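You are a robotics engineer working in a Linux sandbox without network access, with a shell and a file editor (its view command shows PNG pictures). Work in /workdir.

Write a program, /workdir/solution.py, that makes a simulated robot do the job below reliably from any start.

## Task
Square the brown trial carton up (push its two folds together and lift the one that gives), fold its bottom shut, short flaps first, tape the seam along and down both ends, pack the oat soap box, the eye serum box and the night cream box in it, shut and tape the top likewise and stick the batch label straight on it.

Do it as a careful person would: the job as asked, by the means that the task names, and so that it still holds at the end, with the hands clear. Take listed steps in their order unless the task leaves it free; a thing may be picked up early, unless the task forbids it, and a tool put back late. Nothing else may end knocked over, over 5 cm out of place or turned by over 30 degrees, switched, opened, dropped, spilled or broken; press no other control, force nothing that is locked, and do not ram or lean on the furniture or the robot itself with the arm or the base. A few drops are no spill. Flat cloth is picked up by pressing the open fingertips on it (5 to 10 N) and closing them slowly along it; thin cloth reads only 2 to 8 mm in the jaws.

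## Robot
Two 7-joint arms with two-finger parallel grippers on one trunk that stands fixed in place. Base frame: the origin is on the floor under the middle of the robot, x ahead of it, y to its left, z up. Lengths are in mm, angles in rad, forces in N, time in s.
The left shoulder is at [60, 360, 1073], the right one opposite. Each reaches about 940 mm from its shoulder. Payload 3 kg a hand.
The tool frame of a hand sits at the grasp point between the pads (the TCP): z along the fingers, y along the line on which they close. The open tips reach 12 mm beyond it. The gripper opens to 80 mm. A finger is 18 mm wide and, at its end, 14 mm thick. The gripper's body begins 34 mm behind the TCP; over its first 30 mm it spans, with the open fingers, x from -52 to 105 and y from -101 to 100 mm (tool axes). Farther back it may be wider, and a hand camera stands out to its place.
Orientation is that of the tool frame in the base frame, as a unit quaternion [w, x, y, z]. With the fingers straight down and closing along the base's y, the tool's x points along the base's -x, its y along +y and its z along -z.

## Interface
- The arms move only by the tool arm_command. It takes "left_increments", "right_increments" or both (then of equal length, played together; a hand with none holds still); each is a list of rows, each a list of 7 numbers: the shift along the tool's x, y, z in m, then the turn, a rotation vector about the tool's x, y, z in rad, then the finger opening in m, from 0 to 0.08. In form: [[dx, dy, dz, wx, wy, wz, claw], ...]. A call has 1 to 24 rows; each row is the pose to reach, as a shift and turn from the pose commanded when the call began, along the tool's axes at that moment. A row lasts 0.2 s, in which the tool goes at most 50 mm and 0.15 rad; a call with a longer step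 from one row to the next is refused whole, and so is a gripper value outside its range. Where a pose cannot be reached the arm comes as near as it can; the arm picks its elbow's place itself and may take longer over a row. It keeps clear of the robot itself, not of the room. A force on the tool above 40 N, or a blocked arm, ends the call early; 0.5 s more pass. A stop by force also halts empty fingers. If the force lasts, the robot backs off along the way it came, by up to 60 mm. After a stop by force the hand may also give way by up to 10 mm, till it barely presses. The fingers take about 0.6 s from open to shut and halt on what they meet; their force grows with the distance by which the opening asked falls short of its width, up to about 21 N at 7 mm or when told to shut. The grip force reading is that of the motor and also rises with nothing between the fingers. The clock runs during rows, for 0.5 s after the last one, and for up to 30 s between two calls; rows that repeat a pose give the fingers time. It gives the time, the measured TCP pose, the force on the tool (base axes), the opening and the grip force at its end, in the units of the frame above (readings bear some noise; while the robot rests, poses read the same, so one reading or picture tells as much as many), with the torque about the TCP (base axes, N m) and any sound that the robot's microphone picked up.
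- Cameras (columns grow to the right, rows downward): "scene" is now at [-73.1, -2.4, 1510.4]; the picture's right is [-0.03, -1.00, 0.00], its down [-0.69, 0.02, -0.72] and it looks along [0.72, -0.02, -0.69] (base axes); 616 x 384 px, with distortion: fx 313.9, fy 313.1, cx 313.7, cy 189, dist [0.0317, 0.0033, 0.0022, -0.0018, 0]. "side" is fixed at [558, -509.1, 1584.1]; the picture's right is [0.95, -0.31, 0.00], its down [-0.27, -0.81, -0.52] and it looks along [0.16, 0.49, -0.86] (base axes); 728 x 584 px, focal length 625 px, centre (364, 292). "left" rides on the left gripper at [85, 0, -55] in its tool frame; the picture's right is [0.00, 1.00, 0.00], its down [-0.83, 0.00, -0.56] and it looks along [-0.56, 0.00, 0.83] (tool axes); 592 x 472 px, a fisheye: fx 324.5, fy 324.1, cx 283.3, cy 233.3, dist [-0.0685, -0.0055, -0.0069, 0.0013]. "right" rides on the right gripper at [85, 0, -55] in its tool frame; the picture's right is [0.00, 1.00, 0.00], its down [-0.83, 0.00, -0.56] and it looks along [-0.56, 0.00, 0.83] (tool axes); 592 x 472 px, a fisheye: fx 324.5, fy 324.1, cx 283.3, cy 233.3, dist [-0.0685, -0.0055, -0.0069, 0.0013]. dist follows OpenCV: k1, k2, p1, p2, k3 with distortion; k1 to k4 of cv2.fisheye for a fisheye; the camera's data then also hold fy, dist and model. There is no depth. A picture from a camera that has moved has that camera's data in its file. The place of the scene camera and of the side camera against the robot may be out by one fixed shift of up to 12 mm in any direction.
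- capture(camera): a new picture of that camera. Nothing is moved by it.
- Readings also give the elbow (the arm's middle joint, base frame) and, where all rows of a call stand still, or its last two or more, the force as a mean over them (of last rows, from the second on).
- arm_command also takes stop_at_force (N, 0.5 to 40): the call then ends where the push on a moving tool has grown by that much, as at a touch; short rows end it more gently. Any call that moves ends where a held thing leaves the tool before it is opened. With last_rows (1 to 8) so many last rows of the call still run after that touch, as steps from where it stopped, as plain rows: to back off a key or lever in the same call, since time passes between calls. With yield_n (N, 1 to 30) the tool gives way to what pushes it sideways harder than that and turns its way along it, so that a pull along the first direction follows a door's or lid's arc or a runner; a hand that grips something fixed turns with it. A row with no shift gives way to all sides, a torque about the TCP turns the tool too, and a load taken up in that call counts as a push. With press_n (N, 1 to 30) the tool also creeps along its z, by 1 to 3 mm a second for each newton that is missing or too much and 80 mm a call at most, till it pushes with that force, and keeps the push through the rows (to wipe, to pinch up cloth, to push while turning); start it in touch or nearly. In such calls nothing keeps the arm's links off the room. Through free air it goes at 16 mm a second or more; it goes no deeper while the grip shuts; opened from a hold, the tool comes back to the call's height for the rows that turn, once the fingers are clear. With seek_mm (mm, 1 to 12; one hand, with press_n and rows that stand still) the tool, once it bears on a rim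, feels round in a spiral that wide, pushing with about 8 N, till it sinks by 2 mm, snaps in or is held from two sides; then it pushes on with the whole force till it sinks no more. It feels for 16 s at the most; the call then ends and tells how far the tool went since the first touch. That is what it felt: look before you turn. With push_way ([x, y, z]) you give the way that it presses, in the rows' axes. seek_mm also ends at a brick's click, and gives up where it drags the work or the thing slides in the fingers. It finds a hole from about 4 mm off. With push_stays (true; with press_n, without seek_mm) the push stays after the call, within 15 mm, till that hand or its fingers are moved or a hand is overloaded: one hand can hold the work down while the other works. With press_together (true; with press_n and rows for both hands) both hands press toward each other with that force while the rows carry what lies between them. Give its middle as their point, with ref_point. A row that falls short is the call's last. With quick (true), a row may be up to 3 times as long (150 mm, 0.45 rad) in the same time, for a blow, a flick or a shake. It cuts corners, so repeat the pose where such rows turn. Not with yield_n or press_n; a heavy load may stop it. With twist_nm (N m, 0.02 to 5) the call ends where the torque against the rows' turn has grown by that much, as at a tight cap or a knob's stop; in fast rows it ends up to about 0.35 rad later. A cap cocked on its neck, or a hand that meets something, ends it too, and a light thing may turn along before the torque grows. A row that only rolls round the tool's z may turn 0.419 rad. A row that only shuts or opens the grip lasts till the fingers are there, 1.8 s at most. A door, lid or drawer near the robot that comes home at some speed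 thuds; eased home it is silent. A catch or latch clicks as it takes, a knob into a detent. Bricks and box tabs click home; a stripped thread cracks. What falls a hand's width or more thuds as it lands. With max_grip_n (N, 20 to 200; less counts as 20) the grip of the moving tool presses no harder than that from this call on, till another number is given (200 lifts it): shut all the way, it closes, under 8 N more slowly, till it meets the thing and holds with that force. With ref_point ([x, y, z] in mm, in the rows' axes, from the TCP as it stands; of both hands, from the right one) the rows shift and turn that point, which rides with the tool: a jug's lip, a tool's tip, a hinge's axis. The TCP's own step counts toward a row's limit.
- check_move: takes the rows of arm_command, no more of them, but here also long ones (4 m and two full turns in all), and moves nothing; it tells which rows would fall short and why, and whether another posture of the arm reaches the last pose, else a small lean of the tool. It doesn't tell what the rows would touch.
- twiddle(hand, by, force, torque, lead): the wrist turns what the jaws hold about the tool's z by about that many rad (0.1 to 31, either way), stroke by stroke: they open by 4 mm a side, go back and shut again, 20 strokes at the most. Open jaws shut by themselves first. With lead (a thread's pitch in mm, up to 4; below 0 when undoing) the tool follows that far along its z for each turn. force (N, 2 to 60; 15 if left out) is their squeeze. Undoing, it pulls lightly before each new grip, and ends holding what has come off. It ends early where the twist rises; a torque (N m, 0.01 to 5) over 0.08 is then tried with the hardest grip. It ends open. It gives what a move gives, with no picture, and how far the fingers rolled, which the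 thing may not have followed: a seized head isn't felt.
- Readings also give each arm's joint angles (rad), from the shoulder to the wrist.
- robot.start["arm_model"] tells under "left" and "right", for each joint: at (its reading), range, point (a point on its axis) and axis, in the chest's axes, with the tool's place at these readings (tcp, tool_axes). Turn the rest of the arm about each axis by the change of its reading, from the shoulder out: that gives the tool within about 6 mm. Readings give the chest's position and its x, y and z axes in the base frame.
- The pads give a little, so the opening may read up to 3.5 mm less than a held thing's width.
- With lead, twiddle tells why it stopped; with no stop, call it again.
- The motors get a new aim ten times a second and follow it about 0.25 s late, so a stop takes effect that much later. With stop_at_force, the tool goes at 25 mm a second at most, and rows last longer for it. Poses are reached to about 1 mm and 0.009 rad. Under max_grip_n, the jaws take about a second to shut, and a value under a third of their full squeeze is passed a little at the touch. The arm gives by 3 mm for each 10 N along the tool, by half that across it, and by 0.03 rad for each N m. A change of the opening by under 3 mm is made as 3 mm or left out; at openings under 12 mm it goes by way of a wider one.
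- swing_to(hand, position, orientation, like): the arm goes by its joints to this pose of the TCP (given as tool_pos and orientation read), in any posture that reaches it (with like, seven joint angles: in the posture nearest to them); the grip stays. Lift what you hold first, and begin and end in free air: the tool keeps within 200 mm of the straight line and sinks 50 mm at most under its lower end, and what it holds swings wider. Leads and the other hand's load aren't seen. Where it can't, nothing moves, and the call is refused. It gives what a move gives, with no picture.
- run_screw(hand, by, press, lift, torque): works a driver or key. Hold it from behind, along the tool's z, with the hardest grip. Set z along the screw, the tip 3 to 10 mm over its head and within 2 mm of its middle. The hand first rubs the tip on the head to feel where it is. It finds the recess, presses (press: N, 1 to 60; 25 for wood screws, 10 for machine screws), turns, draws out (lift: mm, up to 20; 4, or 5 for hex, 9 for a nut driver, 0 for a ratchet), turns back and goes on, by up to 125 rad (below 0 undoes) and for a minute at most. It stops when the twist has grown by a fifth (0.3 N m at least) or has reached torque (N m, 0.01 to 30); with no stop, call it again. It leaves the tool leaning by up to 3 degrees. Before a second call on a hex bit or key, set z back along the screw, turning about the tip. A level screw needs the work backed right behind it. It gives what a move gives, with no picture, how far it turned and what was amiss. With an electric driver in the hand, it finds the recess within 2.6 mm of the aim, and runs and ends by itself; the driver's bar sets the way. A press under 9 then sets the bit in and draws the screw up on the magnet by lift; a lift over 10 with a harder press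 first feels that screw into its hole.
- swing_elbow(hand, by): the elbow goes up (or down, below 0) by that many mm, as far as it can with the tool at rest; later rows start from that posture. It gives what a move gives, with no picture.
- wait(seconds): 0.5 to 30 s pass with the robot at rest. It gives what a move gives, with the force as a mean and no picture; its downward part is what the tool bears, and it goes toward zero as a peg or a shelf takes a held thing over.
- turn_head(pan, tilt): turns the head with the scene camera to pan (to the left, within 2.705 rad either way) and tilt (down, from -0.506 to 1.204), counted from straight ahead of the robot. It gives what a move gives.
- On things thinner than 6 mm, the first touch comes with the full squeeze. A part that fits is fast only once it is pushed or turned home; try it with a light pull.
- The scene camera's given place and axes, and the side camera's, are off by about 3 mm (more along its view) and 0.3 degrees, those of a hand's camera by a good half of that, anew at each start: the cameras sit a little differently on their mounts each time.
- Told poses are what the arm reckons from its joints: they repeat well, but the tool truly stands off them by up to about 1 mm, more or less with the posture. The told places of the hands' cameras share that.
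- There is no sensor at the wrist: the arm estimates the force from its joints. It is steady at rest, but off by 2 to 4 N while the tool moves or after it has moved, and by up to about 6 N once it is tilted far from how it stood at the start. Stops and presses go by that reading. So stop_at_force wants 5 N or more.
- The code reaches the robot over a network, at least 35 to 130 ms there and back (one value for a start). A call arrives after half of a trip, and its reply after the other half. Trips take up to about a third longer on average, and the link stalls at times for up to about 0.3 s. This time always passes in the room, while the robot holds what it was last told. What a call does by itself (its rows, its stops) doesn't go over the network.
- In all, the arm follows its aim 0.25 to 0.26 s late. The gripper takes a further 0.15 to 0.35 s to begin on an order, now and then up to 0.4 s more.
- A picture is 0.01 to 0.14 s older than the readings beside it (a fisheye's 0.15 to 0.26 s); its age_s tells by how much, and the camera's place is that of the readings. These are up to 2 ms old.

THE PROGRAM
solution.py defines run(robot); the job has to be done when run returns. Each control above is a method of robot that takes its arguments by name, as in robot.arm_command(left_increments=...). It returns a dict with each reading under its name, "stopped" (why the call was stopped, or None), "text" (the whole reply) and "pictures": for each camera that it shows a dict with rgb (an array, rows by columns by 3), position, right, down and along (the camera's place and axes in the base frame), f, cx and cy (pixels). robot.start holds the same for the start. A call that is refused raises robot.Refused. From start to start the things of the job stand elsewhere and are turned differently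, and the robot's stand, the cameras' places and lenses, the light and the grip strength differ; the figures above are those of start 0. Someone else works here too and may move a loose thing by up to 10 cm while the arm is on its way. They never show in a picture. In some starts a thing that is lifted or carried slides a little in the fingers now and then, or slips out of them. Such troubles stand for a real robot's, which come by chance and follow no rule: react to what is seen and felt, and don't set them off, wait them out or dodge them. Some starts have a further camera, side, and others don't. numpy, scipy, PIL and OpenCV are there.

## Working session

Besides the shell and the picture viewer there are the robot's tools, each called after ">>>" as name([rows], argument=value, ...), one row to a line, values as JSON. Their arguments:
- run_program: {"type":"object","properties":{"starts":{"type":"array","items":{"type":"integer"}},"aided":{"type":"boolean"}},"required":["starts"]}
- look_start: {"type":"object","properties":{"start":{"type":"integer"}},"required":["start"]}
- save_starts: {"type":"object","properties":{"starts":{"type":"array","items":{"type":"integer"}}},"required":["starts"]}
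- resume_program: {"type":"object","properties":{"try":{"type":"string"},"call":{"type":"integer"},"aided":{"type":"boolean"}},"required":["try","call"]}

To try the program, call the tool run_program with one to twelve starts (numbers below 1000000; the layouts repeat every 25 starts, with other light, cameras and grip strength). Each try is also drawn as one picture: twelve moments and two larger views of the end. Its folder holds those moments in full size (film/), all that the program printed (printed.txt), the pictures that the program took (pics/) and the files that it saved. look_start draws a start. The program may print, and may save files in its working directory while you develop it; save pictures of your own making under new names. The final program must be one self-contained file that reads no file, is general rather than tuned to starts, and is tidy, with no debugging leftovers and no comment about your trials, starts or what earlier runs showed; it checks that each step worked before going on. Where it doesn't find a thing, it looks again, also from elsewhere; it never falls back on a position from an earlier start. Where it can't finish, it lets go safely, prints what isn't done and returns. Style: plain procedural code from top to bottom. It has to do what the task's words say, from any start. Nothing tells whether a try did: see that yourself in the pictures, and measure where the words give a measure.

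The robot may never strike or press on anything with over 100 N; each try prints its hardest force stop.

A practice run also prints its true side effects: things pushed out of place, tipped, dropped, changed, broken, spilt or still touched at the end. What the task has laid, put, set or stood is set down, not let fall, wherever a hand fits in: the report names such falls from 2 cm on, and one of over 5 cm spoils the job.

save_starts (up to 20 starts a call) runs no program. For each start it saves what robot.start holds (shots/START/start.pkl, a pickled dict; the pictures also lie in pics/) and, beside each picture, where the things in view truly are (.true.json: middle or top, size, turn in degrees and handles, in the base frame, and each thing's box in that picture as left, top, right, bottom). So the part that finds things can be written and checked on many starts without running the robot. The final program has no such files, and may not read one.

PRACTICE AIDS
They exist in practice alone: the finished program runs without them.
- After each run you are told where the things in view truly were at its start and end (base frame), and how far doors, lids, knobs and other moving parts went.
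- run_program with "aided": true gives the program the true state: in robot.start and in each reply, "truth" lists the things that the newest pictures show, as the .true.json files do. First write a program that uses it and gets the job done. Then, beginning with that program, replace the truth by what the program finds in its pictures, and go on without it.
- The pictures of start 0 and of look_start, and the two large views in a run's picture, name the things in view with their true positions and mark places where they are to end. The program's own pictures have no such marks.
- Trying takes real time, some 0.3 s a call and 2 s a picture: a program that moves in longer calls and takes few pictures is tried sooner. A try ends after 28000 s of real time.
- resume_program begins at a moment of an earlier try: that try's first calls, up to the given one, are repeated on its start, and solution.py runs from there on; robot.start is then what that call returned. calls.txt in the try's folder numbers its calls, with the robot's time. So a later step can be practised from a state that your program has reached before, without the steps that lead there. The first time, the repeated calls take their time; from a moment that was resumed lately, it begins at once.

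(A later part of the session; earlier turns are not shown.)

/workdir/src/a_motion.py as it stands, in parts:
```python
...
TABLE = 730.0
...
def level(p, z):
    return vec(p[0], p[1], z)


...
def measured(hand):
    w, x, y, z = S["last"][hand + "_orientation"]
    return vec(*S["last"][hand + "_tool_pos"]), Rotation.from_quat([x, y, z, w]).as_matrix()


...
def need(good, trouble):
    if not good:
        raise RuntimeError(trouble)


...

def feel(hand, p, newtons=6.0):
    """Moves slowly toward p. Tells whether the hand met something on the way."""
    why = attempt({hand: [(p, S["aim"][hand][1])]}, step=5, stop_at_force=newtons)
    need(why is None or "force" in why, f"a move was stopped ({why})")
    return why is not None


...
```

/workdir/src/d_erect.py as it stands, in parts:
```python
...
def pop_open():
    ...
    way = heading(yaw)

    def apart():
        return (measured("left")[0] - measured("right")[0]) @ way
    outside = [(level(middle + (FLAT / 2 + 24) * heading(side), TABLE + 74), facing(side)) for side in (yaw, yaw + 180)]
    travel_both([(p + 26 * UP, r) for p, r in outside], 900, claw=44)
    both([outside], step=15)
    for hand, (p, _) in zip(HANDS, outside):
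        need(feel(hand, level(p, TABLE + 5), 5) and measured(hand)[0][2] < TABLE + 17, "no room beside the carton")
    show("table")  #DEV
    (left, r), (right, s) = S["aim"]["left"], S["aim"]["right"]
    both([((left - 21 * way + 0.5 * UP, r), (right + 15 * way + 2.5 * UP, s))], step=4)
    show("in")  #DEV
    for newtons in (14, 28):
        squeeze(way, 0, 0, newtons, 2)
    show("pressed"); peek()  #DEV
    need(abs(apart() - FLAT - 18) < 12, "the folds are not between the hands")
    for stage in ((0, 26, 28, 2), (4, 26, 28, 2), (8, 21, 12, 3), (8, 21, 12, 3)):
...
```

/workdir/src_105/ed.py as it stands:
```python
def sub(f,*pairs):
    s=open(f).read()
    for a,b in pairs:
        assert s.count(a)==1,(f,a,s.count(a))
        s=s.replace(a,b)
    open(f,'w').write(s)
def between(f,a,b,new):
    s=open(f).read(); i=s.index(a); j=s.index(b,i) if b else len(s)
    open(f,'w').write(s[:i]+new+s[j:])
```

>>> run_program(starts=[401,400,402,404,406,407,408,410], aided=true)

```text
start 401: the program ran to its end; ended at 1512 s after 674 calls; force stops 0; side effects: none; picture: runs/106_start401/film.png
truly, at the start (base frame, mm): brown trial carton middle [677.0, 213.0, 732.0], turned -71.0 degrees; oat soap box middle [753.0, -102.0, 745.0], turned 145.0 degrees; brown trial carton inside top [635.0, 199.0, 808.0], turned -71.0 degrees; eye serum box middle [587.0, -90.0, 747.0], turned -91.0 degrees; night cream box middle [623.0, -197.0, 750.0], turned 135.0 degrees; batch label middle [651.0, 448.0, 805.0], turned -82.0 degrees; brown trial carton left bottom flap middle [585.0, 220.0, 738.0], turned to 0.0 degrees (shut 90.0, open 0.0); brown trial carton right bottom flap middle [656.0, 11.0, 734.0], turned to -0.0 degrees (shut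 90.0, open 0.0); brown trial carton front bottom flap middle [593.0, 185.0, 732.0], turned to 0.0 degrees (shut 90.0, open 0.0); brown trial carton back bottom flap middle [641.0, 43.0, 741.0], turned to 0.0 degrees (shut 90.0, open 0.0); brown trial carton left wall middle [666.0, 247.0, 738.0], turned to 2.0 degrees (shut 90.0, open 0.0); label feeder middle [677.0, 452.0, 767.0], turned -82.0 degrees; brown trial carton back wall middle [725.0, 71.0, 741.0], turned to 178.0 degrees (shut 90.0, open 0.0); brown trial carton left top flap middle [746.0, 274.0, 738.0], turned to 0.0 degrees (shut 90.0, open 0.0)
truly, at the end (base frame, mm): brown trial carton middle [784.0, 0.0, 782.0], turned -92.0 degrees; oat soap box middle [675.0, 1.0, 748.0], turned 180.0 degrees; brown trial carton inside top [707.0, 3.0, 738.0], turned -92.0 degrees; eye serum box middle [688.0, 1.0, 786.0], turned 0.0 degrees; night cream box middle [752.0, 0.0, 754.0], turned 89.0 degrees; batch label middle [676.0, 5.0, 835.0], turned 179.0 degrees; label feeder middle [677.0, 452.0, 767.0], turned -82.0 degrees
truly, parts that move: brown trial carton left bottom flap turns from 90 (shut) to 0 (open) degrees: 0 at the start, 0 to 150 on the way, 89.7 at the end; brown trial carton right bottom flap turns from 90 (shut) to 0 (open) degrees: -0 at the start, -0 to 152.6 on the way, 89.7 at the end; brown trial carton front bottom flap turns from 90 (shut) to 0 (open) degrees: 0 at the start, -76.4 to 90.3 on the way, 90 at the end; brown trial carton back bottom flap turns from 90 (shut) to 0 (open) degrees: 0 at the start, -74.1 to 90.3 on the way, 90 at the end; brown trial carton left wall turns from 90 (shut) to 0 (open) degrees: 2 at the start, 2 to 135 on the way, 87.5 at the end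; brown trial carton back wall turns from 90 (shut) to 0 (open) degrees: 178 at the start, 45 to 178 on the way, 92.5 at the end; brown trial carton left top flap turns from 90 (shut) to 0 (open) degrees: 0 at the start, 0 to 151.3 on the way, 89.9 at the end; brown trial carton back top flap turns from 90 (shut) to 0 (open) degrees: 0 at the start, -75.9 to 90.3 on the way, 90.2 at the end
The carton is packed, taped and labelled.
END @674 t=1511.9 real=1478

start 400: the program ran to its end; ended at 1525 s after 663 calls; force stops 0; side effects: none; picture: runs/106_start400/film.png
truly, at the start (base frame, mm): oat soap box middle [609.0, -346.0, 745.0], turned 164.0 degrees; brown trial carton inside top [690.0, 105.0, 808.0], turned -90.0 degrees; eye serum box middle [826.0, -206.0, 747.0], turned -142.0 degrees; night cream box middle [751.0, -374.0, 750.0], turned -60.0 degrees; batch label middle [675.0, 315.0, 805.0], turned -90.0 degrees; label feeder middle [701.0, 315.0, 767.0], turned -90.0 degrees; brown trial carton left bottom flap middle [650.0, 140.0, 738.0], turned to 0.0 degrees (shut 90.0, open 0.0); brown trial carton left wall middle [735.0, 140.0, 738.0], turned to 2.0 degrees (shut 90.0, open 0.0); brown trial carton front bottom flap middle [646.0, 105.0, 732.0], turned to 0.0 degrees (shut 90.0, open 0.0); brown trial carton right bottom flap middle [650.0, -80.0, 734.0], turned to -0.0 degrees (shut 90.0, open 0.0); brown trial carton back bottom flap middle [646.0, -45.0, 741.0], turned to 0.0 degrees (shut 90.0, open 0.0); brown trial carton right wall middle [735.0, -80.0, 734.0], turned to 2.0 degrees (shut 90.0, open 0.0); brown trial carton left top flap middle [820.0, 140.0, 738.0], turned to 0.0 degrees (shut 90.0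, open 0.0); brown trial carton front top flap middle [824.0, 105.0, 732.0], turned to 0.0 degrees (shut 90.0, open 0.0); brown trial carton back wall middle [735.0, -45.0, 741.0], turned to 178.0 degrees (shut 90.0, open 0.0); brown trial carton right top flap middle [820.0, -80.0, 734.0], turned to -0.0 degrees (shut 90.0, open 0.0)
truly, at the end (base frame, mm): brown trial carton middle [781.0, -25.0, 782.0], turned -90.0 degrees; oat soap box middle [674.0, -25.0, 748.0], turned 1.0 degrees; brown trial carton inside top [705.0, -24.0, 738.0], turned -90.0 degrees; eye serum box middle [686.0, -24.0, 786.0], turned 0.0 degrees; night cream box middle [749.0, -24.0, 754.0], turned -89.0 degrees; batch label middle [672.0, -21.0, 835.0], turned 180.0 degrees; label feeder middle [701.0, 315.0, 767.0], turned -90.0 degrees; blue tape gun middle [762.0, 476.0, 759.0], turned 11.0 degrees
truly, parts that move: brown trial carton left bottom flap turns from 90 (shut) to 0 (open) degrees: 0 at the start, 0 to 151.8 on the way, 89.7 at the end; brown trial carton left wall turns from 90 (shut) to 0 (open) degrees: 2 at the start, 2 to 135 on the way, 89.2 at the end; brown trial carton front bottom flap turns from 90 (shut) to 0 (open) degrees: 0 at the start, -76.2 to 90.3 on the way, 90 at the end; brown trial carton right bottom flap turns from 90 (shut) to 0 (open) degrees: -0 at the start, -0 to 152.7 on the way, 89.7 at the end; brown trial carton back bottom flap turns from 90 (shut) to 0 (open) degrees: 0 at the start, -75 to 90.3 on the way, 90 at the end; brown trial carton right wall turns from 90 (shut) to 0 (open) degrees: 2 at the start, 2 to 92.5 on the way, 89.2 at the end; brown trial carton left top flap turns from 90 (shut) to 0 (open) degrees: 0 at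 the start, 0 to 151.6 on the way, 89.9 at the end; brown trial carton front top flap turns from 90 (shut) to 0 (open) degrees: 0 at the start, -74 to 90.3 on the way, 90.2 at the end
The carton is packed, taped and labelled.
END @663 t=1524.9 real=1506

start 402: the program ran to its end; ended at 1546 s after 675 calls; force stops 0; side effects: none; picture: runs/106_start402/film.png
truly, at the start (base frame, mm): oat soap box middle [617.0, -418.0, 745.0], turned -3.0 degrees; brown trial carton inside top [690.0, 105.0, 808.0], turned -90.0 degrees; eye serum box middle [833.0, -316.0, 747.0], turned 118.0 degrees; night cream box middle [730.0, -294.0, 750.0], turned 59.0 degrees; batch label middle [675.0, 315.0, 805.0], turned -90.0 degrees; brown trial carton left bottom flap middle [650.0, 140.0, 738.0], turned to 0.0 degrees (shut 90.0, open 0.0); brown trial carton front bottom flap middle [646.0, 105.0, 732.0], turned to 0.0 degrees (shut 90.0, open 0.0); label feeder middle [701.0, 315.0, 767.0], turned -90.0 degrees; brown trial carton left wall middle [735.0, 140.0, 738.0], turned to 2.0 degrees (shut 90.0, open 0.0); brown trial carton left top flap middle [820.0, 140.0, 738.0], turned to 0.0 degrees (shut 90.0, open 0.0); brown trial carton back bottom flap middle [646.0, -45.0, 741.0], turned to 0.0 degrees (shut 90.0, open 0.0); brown trial carton front top flap middle [824.0, 105.0, 732.0], turned to 0.0 degrees (shut 90.0, open 0.0); brown trial carton back wall middle [735.0, -45.0, 741.0], turned to 178.0 degrees (shut 90.0, open 0.0); brown trial carton right bottom flap middle [650.0, -80.0, 734.0], turned to -0.0 degrees (shut 90.0, open 0.0); brown trial carton right wall middle [735.0, -80.0, 734.0], turned to 2.0 degrees (shut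 90.0, open 0.0); brown trial carton back top flap middle [824.0, -45.0, 741.0], turned to 0.0 degrees (shut 90.0, open 0.0)
truly, at the end (base frame, mm): brown trial carton middle [784.0, -24.0, 782.0], turned -92.0 degrees; oat soap box middle [677.0, -23.0, 748.0], turned 179.0 degrees; brown trial carton inside top [708.0, -21.0, 738.0], turned -92.0 degrees; eye serum box middle [687.0, -23.0, 786.0], turned 180.0 degrees; night cream box middle [752.0, -24.0, 753.0], turned 0.0 degrees; batch label middle [675.0, -21.0, 835.0], turned 179.0 degrees; label feeder middle [701.0, 315.0, 767.0], turned -90.0 degrees; blue tape gun middle [761.0, 478.0, 759.0], turned 11.0 degrees
truly, parts that move: brown trial carton left bottom flap turns from 90 (shut) to 0 (open) degrees: 0 at the start, 0 to 153.1 on the way, 89.7 at the end; brown trial carton front bottom flap turns from 90 (shut) to 0 (open) degrees: 0 at the start, -76 to 90.3 on the way, 90 at the end; brown trial carton left wall turns from 90 (shut) to 0 (open) degrees: 2 at the start, 2 to 135 on the way, 87.6 at the end; brown trial carton left top flap turns from 90 (shut) to 0 (open) degrees: 0 at the start, 0 to 152.5 on the way, 90 at the end; brown trial carton back bottom flap turns from 90 (shut) to 0 (open) degrees: 0 at the start, -75.9 to 90.3 on the way, 90 at the end; brown trial carton front top flap turns from 90 (shut) to 0 (open) degrees: 0 at the start, -74.7 to 90.3 on the way, 90.3 at the end; brown trial carton back wall turns from 90 (shut) to 0 (open) degrees: 178 at the start, 45 to 178 on the way, 92.4 at the end; brown trial carton right bottom flap turns from 90 (shut) to 0 (open) degrees: -0 at the start, -0 to 153.1 on the way, 89.7 at the end
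The carton is packed, taped and labelled.
END @675 t=1545.7 real=1506

start 404: the program ran to its end; ended at 1553 s after 685 calls; force stops 0; side effects: none; picture: runs/106_start404/film.png
truly, at the start (base frame, mm): brown trial carton middle [704.0, 299.0, 732.0], turned -104.0 degrees; oat soap box middle [752.0, -198.0, 745.0], turned 66.0 degrees; brown trial carton inside top [661.0, 310.0, 808.0], turned -104.0 degrees; eye serum box middle [802.0, -38.0, 747.0], turned 96.0 degrees; night cream box middle [671.0, -24.0, 750.0], turned 63.0 degrees; batch label middle [696.0, 505.0, 805.0], turned -94.0 degrees; brown trial carton right wall middle [659.0, 119.0, 734.0], turned to 2.0 degrees (shut 90.0, open 0.0); brown trial carton right top flap middle [742.0, 99.0, 734.0], turned to -0.0 degrees (shut 90.0, open 0.0); brown trial carton back wall middle [668.0, 154.0, 741.0], turned to 178.0 degrees (shut 90.0, open 0.0); brown trial carton back top flap middle [754.0, 132.0, 741.0], turned to 0.0 degrees (shut 90.0, open 0.0); brown trial carton right bottom flap middle [577.0, 140.0, 734.0], turned to -0.0 degrees (shut 90.0, open 0.0); brown trial carton front bottom flap middle [618.0, 321.0, 732.0], turned to 0.0 degrees (shut 90.0, open 0.0); brown trial carton back bottom flap middle [582.0, 175.0, 741.0], turned to 0.0 degrees (shut 90.0, open 0.0); brown trial carton left bottom flap middle [630.0, 354.0, 738.0], turned to 0.0 degrees (shut 90.0, open 0.0); brown trial carton left wall middle [713.0, 333.0, 738.0], turned to 2.0 degrees (shut 90.0, open 0.0); label feeder middle [722.0, 503.0, 767.0], turned -94.0 degrees
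truly, at the end (base frame, mm): brown trial carton middle [786.0, 25.0, 782.0], turned -92.0 degrees; oat soap box middle [676.0, 25.0, 748.0], turned 180.0 degrees; eye serum box middle [692.0, 28.0, 786.0], turned -180.0 degrees; night cream box middle [754.0, 25.0, 754.0], turned 1.0 degrees; batch label middle [674.0, 29.0, 835.0], turned 179.0 degrees; label feeder middle [722.0, 503.0, 767.0], turned -94.0 degrees
truly, parts that move: brown trial carton right wall turns from 90 (shut) to 0 (open) degrees: 2 at the start, 2 to 135 on the way, 88 at the end; brown trial carton right top flap turns from 90 (shut) to 0 (open) degrees: -0 at the start, -0 to 152.1 on the way, 89.9 at the end; brown trial carton back wall turns from 90 (shut) to 0 (open) degrees: 178 at the start, 45 to 178 on the way, 92 at the end; brown trial carton back top flap turns from 90 (shut) to 0 (open) degrees: 0 at the start, -75.2 to 90.3 on the way, 90.2 at the end; brown trial carton right bottom flap turns from 90 (shut) to 0 (open) degrees: -0 at the start, -0 to 152.7 on the way, 89.7 at the end; brown trial carton front bottom flap turns from 90 (shut) to 0 (open) degrees: 0 at the start, -75.5 to 90.3 on the way, 90 at the end; brown trial carton back bottom flap turns from 90 (shut) to 0 (open) degrees: 0 at the start, -74.7 to 90.3 on the way, 90 at the end; brown trial carton left bottom flap turns from 90 (shut) to 0 (open) degrees: 0 at the start, 0 to 150.7 on the way, 89.7 at the end
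The carton is packed, taped and labelled.
END @685 t=1553.3 real=1496

start 406: the program ran to its end; ended at 1642 s after 732 calls; force stops 1, the hardest at 40 N; side effects: none; picture: runs/106_start406/film.png
truly, at the start (base frame, mm): brown trial carton middle [649.0, 132.0, 732.0], turned -83.0 degrees; oat soap box middle [705.0, -218.0, 745.0], turned 170.0 degrees; brown trial carton inside top [604.0, 127.0, 808.0], turned -83.0 degrees; eye serum box middle [659.0, -356.0, 747.0], turned 44.0 degrees; night cream box middle [872.0, -131.0, 750.0], turned 46.0 degrees; batch label middle [710.0, 341.0, 805.0], turned -87.0 degrees; label feeder middle [736.0, 343.0, 767.0], turned -87.0 degrees; brown trial carton left wall middle [645.0, 167.0, 738.0], turned to 2.0 degrees (shut 90.0, open 0.0); brown trial carton left bottom flap middle [560.0, 157.0, 738.0], turned to 0.0 degrees (shut 90.0, open 0.0); brown trial carton left top flap middle [729.0, 176.0, 738.0], turned to 0.0 degrees (shut 90.0, open 0.0); brown trial carton front bottom flap middle [560.0, 121.0, 732.0], turned to 0.0 degrees (shut 90.0, open 0.0); brown trial carton front top flap middle [737.0, 142.0, 732.0], turned to 0.0 degrees (shut 90.0, open 0.0); brown trial carton back bottom flap middle [578.0, -27.0, 741.0], turned to 0.0 degrees (shut 90.0, open 0.0); brown trial carton back wall middle [666.0, -17.0, 741.0], turned to 178.0 degrees (shut 90.0, open 0.0); blue tape gun middle [764.0, 519.0, 759.0], turned 10.0 degrees; brown trial carton back top flap middle [754.0, -7.0, 741.0], turned to 0.0 degrees (shut 90.0, open 0.0)
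truly, at the end (base frame, mm): brown trial carton middle [783.0, -1.0, 782.0], turned -91.0 degrees; oat soap box middle [675.0, -1.0, 748.0], turned 0.0 degrees; brown trial carton inside top [706.0, 0.0, 738.0], turned -91.0 degrees; eye serum box middle [687.0, -1.0, 786.0], turned -180.0 degrees; night cream box middle [751.0, -1.0, 754.0], turned 0.0 degrees; batch label middle [675.0, 3.0, 835.0], turned 179.0 degrees; label feeder middle [736.0, 343.0, 767.0], turned -87.0 degrees; blue tape gun middle [763.0, 526.0, 759.0], turned 11.0 degrees
truly, parts that move: brown trial carton left wall turns from 90 (shut) to 0 (open) degrees: 2 at the start, 2 to 135 on the way, 89.1 at the end; brown trial carton left bottom flap turns from 90 (shut) to 0 (open) degrees: 0 at the start, 0 to 149.1 on the way, 89.7 at the end; brown trial carton left top flap turns from 90 (shut) to 0 (open) degrees: 0 at the start, 0 to 149.4 on the way, 89.9 at the end; brown trial carton front bottom flap turns from 90 (shut) to 0 (open) degrees: 0 at the start, -76.2 to 90.3 on the way, 90 at the end; brown trial carton front top flap turns from 90 (shut) to 0 (open) degrees: 0 at the start, -74.7 to 90.3 on the way, 90.2 at the end; brown trial carton back bottom flap turns from 90 (shut) to 0 (open) degrees: 0 at the start, -75.5 to 90.3 on the way, 90 at the end; brown trial carton back wall turns from 90 (shut) to 0 (open) degrees: 178 at the start, 45 to 178 on the way, 90.9 at the end; brown trial carton back top flap turns from 90 (shut) to 0 (open) degrees: 0 at the start, -75.4 to 90.3 on the way, 90.2 at the end
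The carton is packed, taped and labelled.
END @732 t=1641.8 real=1593

start 407: the program ran to its end; ended at 1506 s after 672 calls; force stops 0; side effects: none; picture: runs/106_start407/film.png
truly, at the start (base frame, mm): brown trial carton middle [714.0, 209.0, 732.0], turned -89.0 degrees; oat soap box middle [626.0, -234.0, 745.0], turned -31.0 degrees; brown trial carton inside top [669.0, 208.0, 808.0], turned -89.0 degrees; eye serum box middle [840.0, -170.0, 747.0], turned -99.0 degrees; night cream box middle [629.0, -118.0, 750.0], turned -146.0 degrees; batch label middle [713.0, 453.0, 805.0], turned -94.0 degrees; brown trial carton left bottom flap middle [628.0, 242.0, 738.0], turned to 0.0 degrees (shut 90.0, open 0.0); brown trial carton right bottom flap middle [633.0, 22.0, 734.0], turned to -0.0 degrees (shut 90.0, open 0.0); brown trial carton front bottom flap middle [625.0, 207.0, 732.0], turned to 0.0 degrees (shut 90.0, open 0.0); brown trial carton back bottom flap middle [628.0, 57.0, 741.0], turned to 0.0 degrees (shut 90.0, open 0.0); brown trial carton right wall middle [718.0, 23.0, 734.0], turned to 2.0 degrees (shut 90.0, open 0.0); brown trial carton back wall middle [717.0, 59.0, 741.0], turned to 178.0 degrees (shut 90.0, open 0.0); brown trial carton left wall middle [713.0, 244.0, 738.0], turned to 2.0 degrees (shut 90.0, open 0.0); label feeder middle [739.0, 451.0, 767.0], turned -94.0 degrees; brown trial carton back top flap middle [806.0, 61.0, 741.0], turned to 0.0 degrees (shut 90.0, open 0.0); brown trial carton left top flap middle [798.0, 246.0, 738.0], turned to 0.0 degrees (shut 90.0, open 0.0)
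truly, at the end (base frame, mm): brown trial carton middle [783.0, 0.0, 782.0], turned -91.0 degrees; oat soap box middle [675.0, 1.0, 748.0], turned -180.0 degrees; brown trial carton inside top [706.0, 1.0, 738.0], turned -91.0 degrees; eye serum box middle [685.0, 0.0, 786.0], turned 0.0 degrees; night cream box middle [751.0, 1.0, 753.0], turned -180.0 degrees; batch label middle [673.0, 4.0, 835.0], turned 179.0 degrees; label feeder middle [739.0, 451.0, 767.0], turned -94.0 degrees
truly, parts that move: brown trial carton left bottom flap turns from 90 (shut) to 0 (open) degrees: 0 at the start, 0 to 150.5 on the way, 89.7 at the end; brown trial carton right bottom flap turns from 90 (shut) to 0 (open) degrees: -0 at the start, -0 to 152.4 on the way, 89.7 at the end; brown trial carton front bottom flap turns from 90 (shut) to 0 (open) degrees: 0 at the start, -75.9 to 90.3 on the way, 90 at the end; brown trial carton back bottom flap turns from 90 (shut) to 0 (open) degrees: 0 at the start, -73.9 to 90.3 on the way, 90 at the end; brown trial carton right wall turns from 90 (shut) to 0 (open) degrees: 2 at the start, 2 to 135 on the way, 89.1 at the end; brown trial carton back wall turns from 90 (shut) to 0 (open) degrees: 178 at the start, 45 to 178 on the way, 90.9 at the end; brown trial carton left wall turns from 90 (shut) to 0 (open) degrees: 2 at the start, 2 to 135 on the way, 89.1 at the end; brown trial carton back top flap turns from 90 (shut) to 0 (open) degrees: 0 at the start, -75.4 to 90.3 on the way, 90.2 at the end
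The carton is packed, taped and labelled.
END @672 t=1505.9 real=1492

start 408: the program ran to its end; ended at 1622 s after 746 calls; force stops 1, the hardest at 40 N; side effects: none; picture: runs/106_start408/film.png
truly, at the start (base frame, mm): oat soap box middle [692.0, -361.0, 745.0], turned 23.0 degrees; brown trial carton inside top [690.0, 155.0, 808.0], turned -90.0 degrees; eye serum box middle [720.0, -165.0, 747.0], turned 89.0 degrees; night cream box middle [816.0, -144.0, 750.0], turned 92.0 degrees; batch label middle [675.0, 365.0, 805.0], turned -90.0 degrees; brown trial carton left bottom flap middle [650.0, 190.0, 738.0], turned to 0.0 degrees (shut 90.0, open 0.0); brown trial carton front bottom flap middle [646.0, 155.0, 732.0], turned to 0.0 degrees (shut 90.0, open 0.0); label feeder middle [701.0, 365.0, 767.0], turned -90.0 degrees; brown trial carton right bottom flap middle [650.0, -30.0, 734.0], turned to -0.0 degrees (shut 90.0, open 0.0); brown trial carton left wall middle [735.0, 190.0, 738.0], turned to 2.0 degrees (shut 90.0, open 0.0); brown trial carton back bottom flap middle [646.0, 5.0, 741.0], turned to 0.0 degrees (shut 90.0, open 0.0); brown trial carton right wall middle [735.0, -30.0, 734.0], turned to 2.0 degrees (shut 90.0, open 0.0); brown trial carton left top flap middle [820.0, 190.0, 738.0], turned to 0.0 degrees (shut 90.0, open 0.0); brown trial carton back wall middle [735.0, 5.0, 741.0], turned to 178.0 degrees (shut 90.0, open 0.0); brown trial carton front top flap middle [824.0, 155.0, 732.0], turned to 0.0 degrees (shut 90.0, open 0.0); brown trial carton right top flap middle [820.0, -30.0, 734.0], turned to -0.0 degrees (shut 90.0, open 0.0)
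truly, at the end (base frame, mm): brown trial carton middle [784.0, 0.0, 782.0], turned -91.0 degrees; oat soap box middle [675.0, 1.0, 748.0], turned 180.0 degrees; brown trial carton inside top [707.0, 1.0, 738.0], turned -91.0 degrees; eye serum box middle [687.0, 0.0, 786.0], turned 180.0 degrees; night cream box middle [750.0, 0.0, 754.0], turned -90.0 degrees; batch label middle [674.0, 3.0, 835.0], turned 180.0 degrees; label feeder middle [700.0, 365.0, 767.0], turned -90.0 degrees; blue tape gun middle [763.0, 527.0, 759.0], turned 10.0 degrees
truly, parts that move: brown trial carton left bottom flap turns from 90 (shut) to 0 (open) degrees: 0 at the start, 0 to 147.5 on the way, 89.7 at the end; brown trial carton front bottom flap turns from 90 (shut) to 0 (open) degrees: 0 at the start, -75.8 to 90.3 on the way, 90 at the end; brown trial carton right bottom flap turns from 90 (shut) to 0 (open) degrees: -0 at the start, -0 to 153.6 on the way, 89.7 at the end; brown trial carton left wall turns from 90 (shut) to 0 (open) degrees: 2 at the start, 2 to 135 on the way, 89.1 at the end; brown trial carton back bottom flap turns from 90 (shut) to 0 (open) degrees: 0 at the start, -74.2 to 90.3 on the way, 90 at the end; brown trial carton right wall turns from 90 (shut) to 0 (open) degrees: 2 at the start, 2 to 135 on the way, 89.1 at the end; brown trial carton left top flap turns from 90 (shut) to 0 (open) degrees: 0 at the start, 0 to 147.6 on the way, 89.9 at the end; brown trial carton back wall turns from 90 (shut) to 0 (open) degrees: 178 at the start, 45 to 178 on the way, 90.9 at the end
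The carton is packed, taped and labelled.
END @746 t=1622.4 real=1587

start 410: the program ran to its end; ended at 1569 s after 683 calls; force stops 0; side effects: none; picture: runs/106_start410/film.png
truly, at the start (base frame, mm): oat soap box middle [820.0, -60.0, 745.0], turned -92.0 degrees; brown trial carton inside top [690.0, 255.0, 808.0], turned -90.0 degrees; eye serum box middle [759.0, -195.0, 747.0], turned -42.0 degrees; night cream box middle [643.0, -265.0, 750.0], turned -14.0 degrees; batch label middle [675.0, 465.0, 805.0], turned -90.0 degrees; brown trial carton left bottom flap middle [650.0, 290.0, 738.0], turned to 0.0 degrees (shut 90.0, open 0.0); label feeder middle [701.0, 465.0, 767.0], turned -90.0 degrees; brown trial carton front bottom flap middle [646.0, 255.0, 732.0], turned to 0.0 degrees (shut 90.0, open 0.0); brown trial carton left wall middle [735.0, 290.0, 738.0], turned to 2.0 degrees (shut 90.0, open 0.0); brown trial carton back bottom flap middle [646.0, 105.0, 741.0], turned to 0.0 degrees (shut 90.0, open 0.0); brown trial carton left top flap middle [820.0, 290.0, 738.0], turned to 0.0 degrees (shut 90.0, open 0.0); brown trial carton right bottom flap middle [650.0, 70.0, 734.0], turned to -0.0 degrees (shut 90.0, open 0.0); brown trial carton front top flap middle [824.0, 255.0, 732.0], turned to 0.0 degrees (shut 90.0, open 0.0); brown trial carton back wall middle [735.0, 105.0, 741.0], turned to 178.0 degrees (shut 90.0, open 0.0)
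truly, at the end (base frame, mm): brown trial carton middle [783.0, 1.0, 782.0], turned -91.0 degrees; oat soap box middle [674.0, -1.0, 748.0], turned 1.0 degrees; brown trial carton inside top [707.0, 2.0, 738.0], turned -91.0 degrees; eye serum box middle [686.0, -1.0, 786.0], turned 0.0 degrees; night cream box middle [751.0, 0.0, 753.0], turned -89.0 degrees; batch label middle [673.0, 7.0, 835.0], turned 180.0 degrees; label feeder middle [701.0, 465.0, 767.0], turned -90.0 degrees
truly, parts that move: brown trial carton left bottom flap turns from 90 (shut) to 0 (open) degrees: 0 at the start, 0 to 150.2 on the way, 89.7 at the end; brown trial carton front bottom flap turns from 90 (shut) to 0 (open) degrees: 0 at the start, -76.4 to 90.3 on the way, 90 at the end; brown trial carton left wall turns from 90 (shut) to 0 (open) degrees: 2 at the start, 2 to 135 on the way, 88.8 at the end; brown trial carton back bottom flap turns from 90 (shut) to 0 (open) degrees: 0 at the start, -75.1 to 90.3 on the way, 90 at the end; brown trial carton left top flap turns from 90 (shut) to 0 (open) degrees: 0 at the start, 0 to 148.7 on the way, 89.9 at the end; brown trial carton right bottom flap turns from 90 (shut) to 0 (open) degrees: -0 at the start, -0 to 153.6 on the way, 89.7 at the end; brown trial carton front top flap turns from 90 (shut) to 0 (open) degrees: 0 at the start, -74.7 to 90.3 on the way, 90.3 at the end; brown trial carton back wall turns from 90 (shut) to 0 (open) degrees: 178 at the start, 45 to 178 on the way, 91.2 at the end
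The carton is packed, taped and labelled.
END @683 t=1568.8 real=1574
```

```bash
cd /workdir && ./brief 106 170 | grep -v "heard: snap" | grep -v "label in hand\|^END\|The carton is"; awk '/^STEP 1 /,/^STEP 3/' runs/106_start401/log.txt | grep -v "  T  " | cut -c1-150 | tail -42 | head -30
```

```text
== 106_start400
[18 @617 t=1455]     label 4.387828092171357 32.0799693589251 0.2889474120806881
== 106_start401
[18 @628 t=1443]     label 4.044632928686908 31.63043045647733 0.23136037697946676
== 106_start402
[18 @629 t=1473]     label 1.7108158527604296 32.00448183261867 0.33736621810601264
== 106_start404
[18 @639 t=1484]     label 3.2202472390057792 34.732120942385826 0.21139855925997608
== 106_start406
[12 @393 t=931]    !! 406 stopped in row 4 (right hand): the held thing left the tool; the commanded pose is now the measured one
[13 @440 t=1018]    !! 455 stopped in row 4 (right hand): the held thing left the tool; the commanded pose is now the measured one
    TROUBLE pack a move was stopped (stopped in row 4 (right hand): the held thing left the tool; the commanded pose is now the measured one) 455
[15 @533 t=1230]    !! 547 stopped in row 1 (left hand): the force on the tool passed its limit at 40 N (the readings are from after the stop); the commanded pose is now 
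[18 @686 t=1572]     label 3.3220119439147258 31.45625282561461 0.0005433405158896676
== 106_start407
[18 @626 t=1436]     label 2.988694657128531 33.080301085099855 0.566685996548074
== 106_start408
[2 @55 t=92]    !! 76 stopped in row 15 (right hand): the force on the tool passed its limit at 40 N (the readings are from after the stop); the commanded pose is now the
[12 @398 t=917]    ** 414 heard: thud
   !! 414 stopped in row 9 (right hand): the held thing left the tool; the commanded pose is now the measured one
    TROUBLE pack a move was stopped (stopped in row 9 (right hand): the held thing left the tool; the commanded pose is now the measured one) 414
   !! 455 stopped in row 4 (right hand): the held thing left the tool; the commanded pose is now the measured one
[18 @700 t=1551]     label 2.5586079634270074 32.502016323502694 0.9478081125764675
== 106_start410
[18 @637 t=1497]     label 5.940467045911617 34.001954238343764 1.0473908120506508
> fetch_carton @55 t=94
    flat (array([701.4, 144.3, 730. ]), np.float64(108.92517798366967))
    [flat] @64 l [675.6 219.7 754.1] e[ 0.2 -0.3 -0. ] F[ 1.2 -0.7 -0.9] g50.0
    [flat] @64 r [ 519.9 -430.  1080. ] e[0. 0. 0.] F[-1.2  0.7  0.5] g58.3
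    [dragged] @65 l [675.1 170.4 754. ] e[1.  0.4 3.9] F[1.1 3.5 7.1] g50.0
    [dragged] @65 r [ 519.7 -430.  1080.2] e[-0.2  0.   0.2] F[-1.4  0.9  0.2] g58.3
    flat (array([703.2,  98.4, 730. ]), np.float64(110.25169895854857))
    [flat] @73 l [675.6 173.  754.7] e[0. 0. 0.] F[ 0.9 -1.8  1.3] g50.0
    [flat] @73 r [748.9 -23.2 754. ] e[ 0.5  0.5 -0. ] F[0.  0.2 2.5] g50.3
    [dragged] @74 l [700.4   8.7 754.3] e[0.4 0.7 3.6] F[-0.7  2.   8.3] g50.0
    [dragged] @74 r [ 700.  -199.9  754. ] e[0.  2.1 4. ] F[-1.3  4.1  7.8] g50.2
    flat (array([699.9, -71.2, 730. ]), np.float64(89.62902070762078))
> pop_open @80 t=145
    [table] @84 l [701.6 138.8 742.7] e[0. 0. 0.] F[ 0.1 -0.9  0.5] g44.0
    [table] @84 r [ 698.5 -280.9  742. ] e[ 0.   0.4 -0. ] F[-0.8  0.   0.6] g44.4
    [in] @85 l [701.7 119.3 743.3] e[0.2 1.5 0.1] F[-0.4  2.9  0.3] g44.0
    [in] @85 r [ 699.1 -268.1  744.5] e[ 0.5 -1.8 -0. ] F[-0.1 -2.5  0.3] g44.4
    [pressed] @87 l [704.  131.3 742.8] e[ 2.5 13.5 -0.4] F[-0.3 23.4  3.3] g44.0
    [pressed] @87 r [ 700.  -255.4  744.5] e[0. 0. 0.] F[ -0.8 -27.1   2.6] g44.4
    [lift] @88 l [704.1 132.7 742.8] e[ 2.6 14.9 -0.4] F[-0.4 25.7  3.3] g44.0
    [lift] @88 r [ 700.2 -251.5  770.8] e[0. 0. 0.] F[ -1.1 -25.8   1.4] g44.4
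    [lift] @89 l [704.  132.8 742.8] e[ 2.5 15.  -0.4] F[-0.4 25.6  3.1] g44.0
    [lift] @89 r [ 700.5 -242.6  801.2] e[0. 0. 0.] F[ -2.4 -26.6   8. ] g44.4
    [lift] @90 l [702.8 124.6 742.7] e[ 1.3  6.8 -0.5] F[ 1.7 13.  -0.6] g44.0
    [lift] @90 r [ 700.1 -241.9  819.7] e[0. 0. 0.] F[ -0.1 -11.    3.6] g44.4
    [lift] @91 l [702.5 122.9 742.6] e[ 1.   5.1 -0.6] F[1.6 9.7 0.3] g44.0
    [lift] @91 r [ 699.4 -229.2  840.5] e[0. 0. 0.] F[-0.9 -7.   2.5] g44.4
    [held] @93 l [701.3 121.2 746.8] e[0.2 0.3 0.1] F[ 0.2  0.  -1.1] g44.0
    [held] @93 r [ 698.5 -185.   865.4] e[-0.6  2.2 -0.7] F[-1.1 -1.6  2.2] g44.4
    [let] @94 l [701.3 121.2 747.2] e[0.2 0.3 0.5] F[ 0.  -0.6  0.1] g44.0
```

```bash
cd /workdir && awk '/^STEP 2 /,/^STEP 3/' runs/106_start408/log.txt | grep -v "  T  " | cut -c1-170 | head -24; grep -E "^(7[3-8]) " runs/106_start408/joints.txt | cut -c1-220; grep -E "^ *(7[4-7])[ :.]" runs/106_start408/calls.txt | cut -c1-260
```

```text
STEP 2 square the carton @55 t=92
> fetch_carton @55 t=92
    flat (array([740.4,  80.2, 730. ]), np.float64(90.24358730352202))
    [flat] @65 l [740.6 160.5 755.9] e[0. 0. 0.] F[-1.1  2.1  0.4] g50.0
    [flat] @65 r [741.5 -50.5 751.9] e[ 0.5 -0.7  0. ] F[ 0.6 -1.1  2.3] g49.6
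    [dragged] @66 l [701.6 -38.7 756.1] e[1.6 1.3 4.2] F[0.3 6.4 4.6] g49.8
    [dragged] @66 r [ 700.5 -248.7  752. ] e[0.5 1.3 4.1] F[-0.8  0.6  8.9] g49.6
    flat (array([ 701.7, -119.3,  730. ]), np.float64(89.44135264712689))
> pop_open @72 t=129
   !! 76 stopped in row 15 (right hand): the force on the tool passed its limit at 40 N (the readings are from after the stop); the commanded pose is now the m
    [table] @76 l [704.4  90.9 742.3] e[0. 0. 0.] F[-1.8  2.3 -0.4] g44.1
    [table] @76 r [ 700.  -329.3  741.5] e[0. 0. 0.] F[-0.4 -0.8  0.6] g43.5
    [in] @77 l [704.4  71.5 742.8] e[0.2 1.6 0. ] F[-0.5  6.9  0. ] g44.1
    [in] @77 r [ 700.  -316.3  743.8] e[-0.1 -2.  -0.2] F[-0.4 -5.7 -0.1] g43.7
    [pressed] @79 l [707.   82.6 742.4] e[ 2.8 12.7 -0.4] F[-0.5 26.6  1.2] g44.1
    [pressed] @79 r [ 700.7 -304.7  743.6] e[0. 0. 0.] F[ -1.6 -26.7   1.6] g43.5
    [lift] @80 l [707.4  83.7 742.2] e[ 3.2 13.8 -0.6] F[-0.5 28.5  1. ] g44.1
    [lift] @80 r [ 700.8 -301.   770.5] e[0. 0. 0.] F[  1.1 -26.5   0.4] g43.9
    [lift] @81 l [707.2  83.7 742.2] e[ 3.  13.8 -0.6] F[-0.7 28.7  1.5] g44.1
    [lift] @81 r [ 701.4 -292.3  798.9] e[0. 0. 0.] F[ -1.4 -26.1   7.2] g43.9
    [lift] @82 l [705.3  75.2 742.6] e[ 1.1  5.3 -0.2] F[-0.9 14.5 -0.8] g44.1
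    [lift] @82 r [ 700.4 -292.4  817.8] e[0. 0. 0.] F[  0.2 -10.6   3. ] g43.9
    [lift] @83 l [704.9  73.3 742.5] e[ 0.7  3.4 -0.3] F[-0.8 11.2 -1. ] g44.1
    [lift] @83 r [ 700.7 -280.1  838.4] e[0. 0. 0.] F[-0.6 -6.9  1.7] g43.7
73 arm_command [704.   90.8 829.5] [  5  46  21  90 -21  48 -56] [ 337  306 1238] | [ 700.5 -328.9  830.5] [ -5  35   8 106  -8  39 -82] [ 309 -370 1284]
74 arm_command [703.6  90.7 803.7] [  6  49  20  90 -21  45 -56] [ 344  303 1224] | [ 700.1 -329.1  804.9] [ -5  38   8 106  -8  37 -81] [ 319 -371 1271]
75 arm_command [704.2  89.7 742.5] [  7  56  18  86 -23  41 -55] [ 359  295 1186] | [ 700.  -329.   805.1] [ -5  38   8 106  -8  37 -81] [ 319 -371 1271]
76 arm_command [704.4  90.9 742.3] [  7  56  18  87 -23  41 -55] [ 359  296 1186] | [ 700.  -329.3  741.5] [ -4  46   7 103 -10  32 -81] [ 344 -371 1233]
77 arm_command [704.4  71.5 742.8] [  9  57  18  84 -23  43 -54] [ 360  286 1180] | [ 700.  -316.3  743.8] [ -3  46   7 103 -10  32 -79] [ 344 -365 1234]
78 arm_command [705.4  75.6 742.5] [  9  57  18  84 -23  43 -54] [ 360  287 1180] | [ 700.1 -311.9  743.6] [ -2  46   7 103 -10  32 -79] [ 344 -362 1234]
74 134.8 s arm_command
75 138.3 s arm_command
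76 141.9 s arm_command
77 143.7 s arm_command
```

```bash
cd /workdir/src && PYTHONPATH=. python3 - <<'E'
from ed import *
sub('a_motion.py',('''def feel(hand, p, newtons=6.0):''','''def feel(hand, p, newtons=6.0, step=5):'''),
('''S["aim"][hand][1])]}, step=5, stop_at_force=newtons)''','''S["aim"][hand][1])]}, step=step, stop_at_force=newtons)'''))
sub('d_erect.py',('''        need(feel(hand, level(p, TABLE + 5), 5) and measured(hand)[0][2] < TABLE + 17, "no room beside the carton")
''','''        met = feel(hand, level(p, TABLE + 19)) or feel(hand, level(p, TABLE + 5), 5, step=2)
        need(met and measured(hand)[0][2] < TABLE + 17, "no room beside the carton")
'''))
E
./mk.py final && python3 lint.py && PEEK=0 ./mk.py dev '
def stray(name, x, y):
    keep = S["boxes"][name]
    move_box(name, [vec(x, S["edge"] + y, TABLE)]); print("STRAYED", S["boxes"][name])
    S["boxes"][name] = keep; rest("right")
go_on(0, 2)
if S["front"] < 575:
    stray("night cream box", 705, 125); go_on(2, 5)
else:
    go_on(2, 3); stray("night cream box", S["front"] + 150, 160); go_on(3, 5)
'; grep -h "table" ../runs/10[56]_start4*/log.txt | grep -v "\[table\|STEP" | paste - <(ls -d ../runs/10[56]_start4*)
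```

```text
unused set()
long []
1825 lines
   table 562.0 -560.0	../runs/105_start400
   table 547.0 -410.0	../runs/105_start401
   table 595.0 -530.0	../runs/105_start403
   table 547.0 -575.0	../runs/105_start405
   table 598.0 -572.0	../runs/105_start409
   table 541.0 -359.0	../runs/105_start411
   table 538.0 -416.0	../runs/105_start412
   table 604.0 -563.0	../runs/105_start414
   table 550.0 -374.0	../runs/105_start420
   table 553.0 -563.0	../runs/105_start421
   table 610.0 -524.0	../runs/105_start422
   table 550.0 -512.0	../runs/105_start423
   table 565.0 -560.0	../runs/106_start400
   table 547.0 -410.0	../runs/106_start401
   table 553.0 -560.0	../runs/106_start402
   table 562.0 -371.0	../runs/106_start404
   table 556.0 -509.0	../runs/106_start406
   table 568.0 -422.0	../runs/106_start407
   table 562.0 -527.0	../runs/106_start408
   table 556.0 -416.0	../runs/106_start410
```

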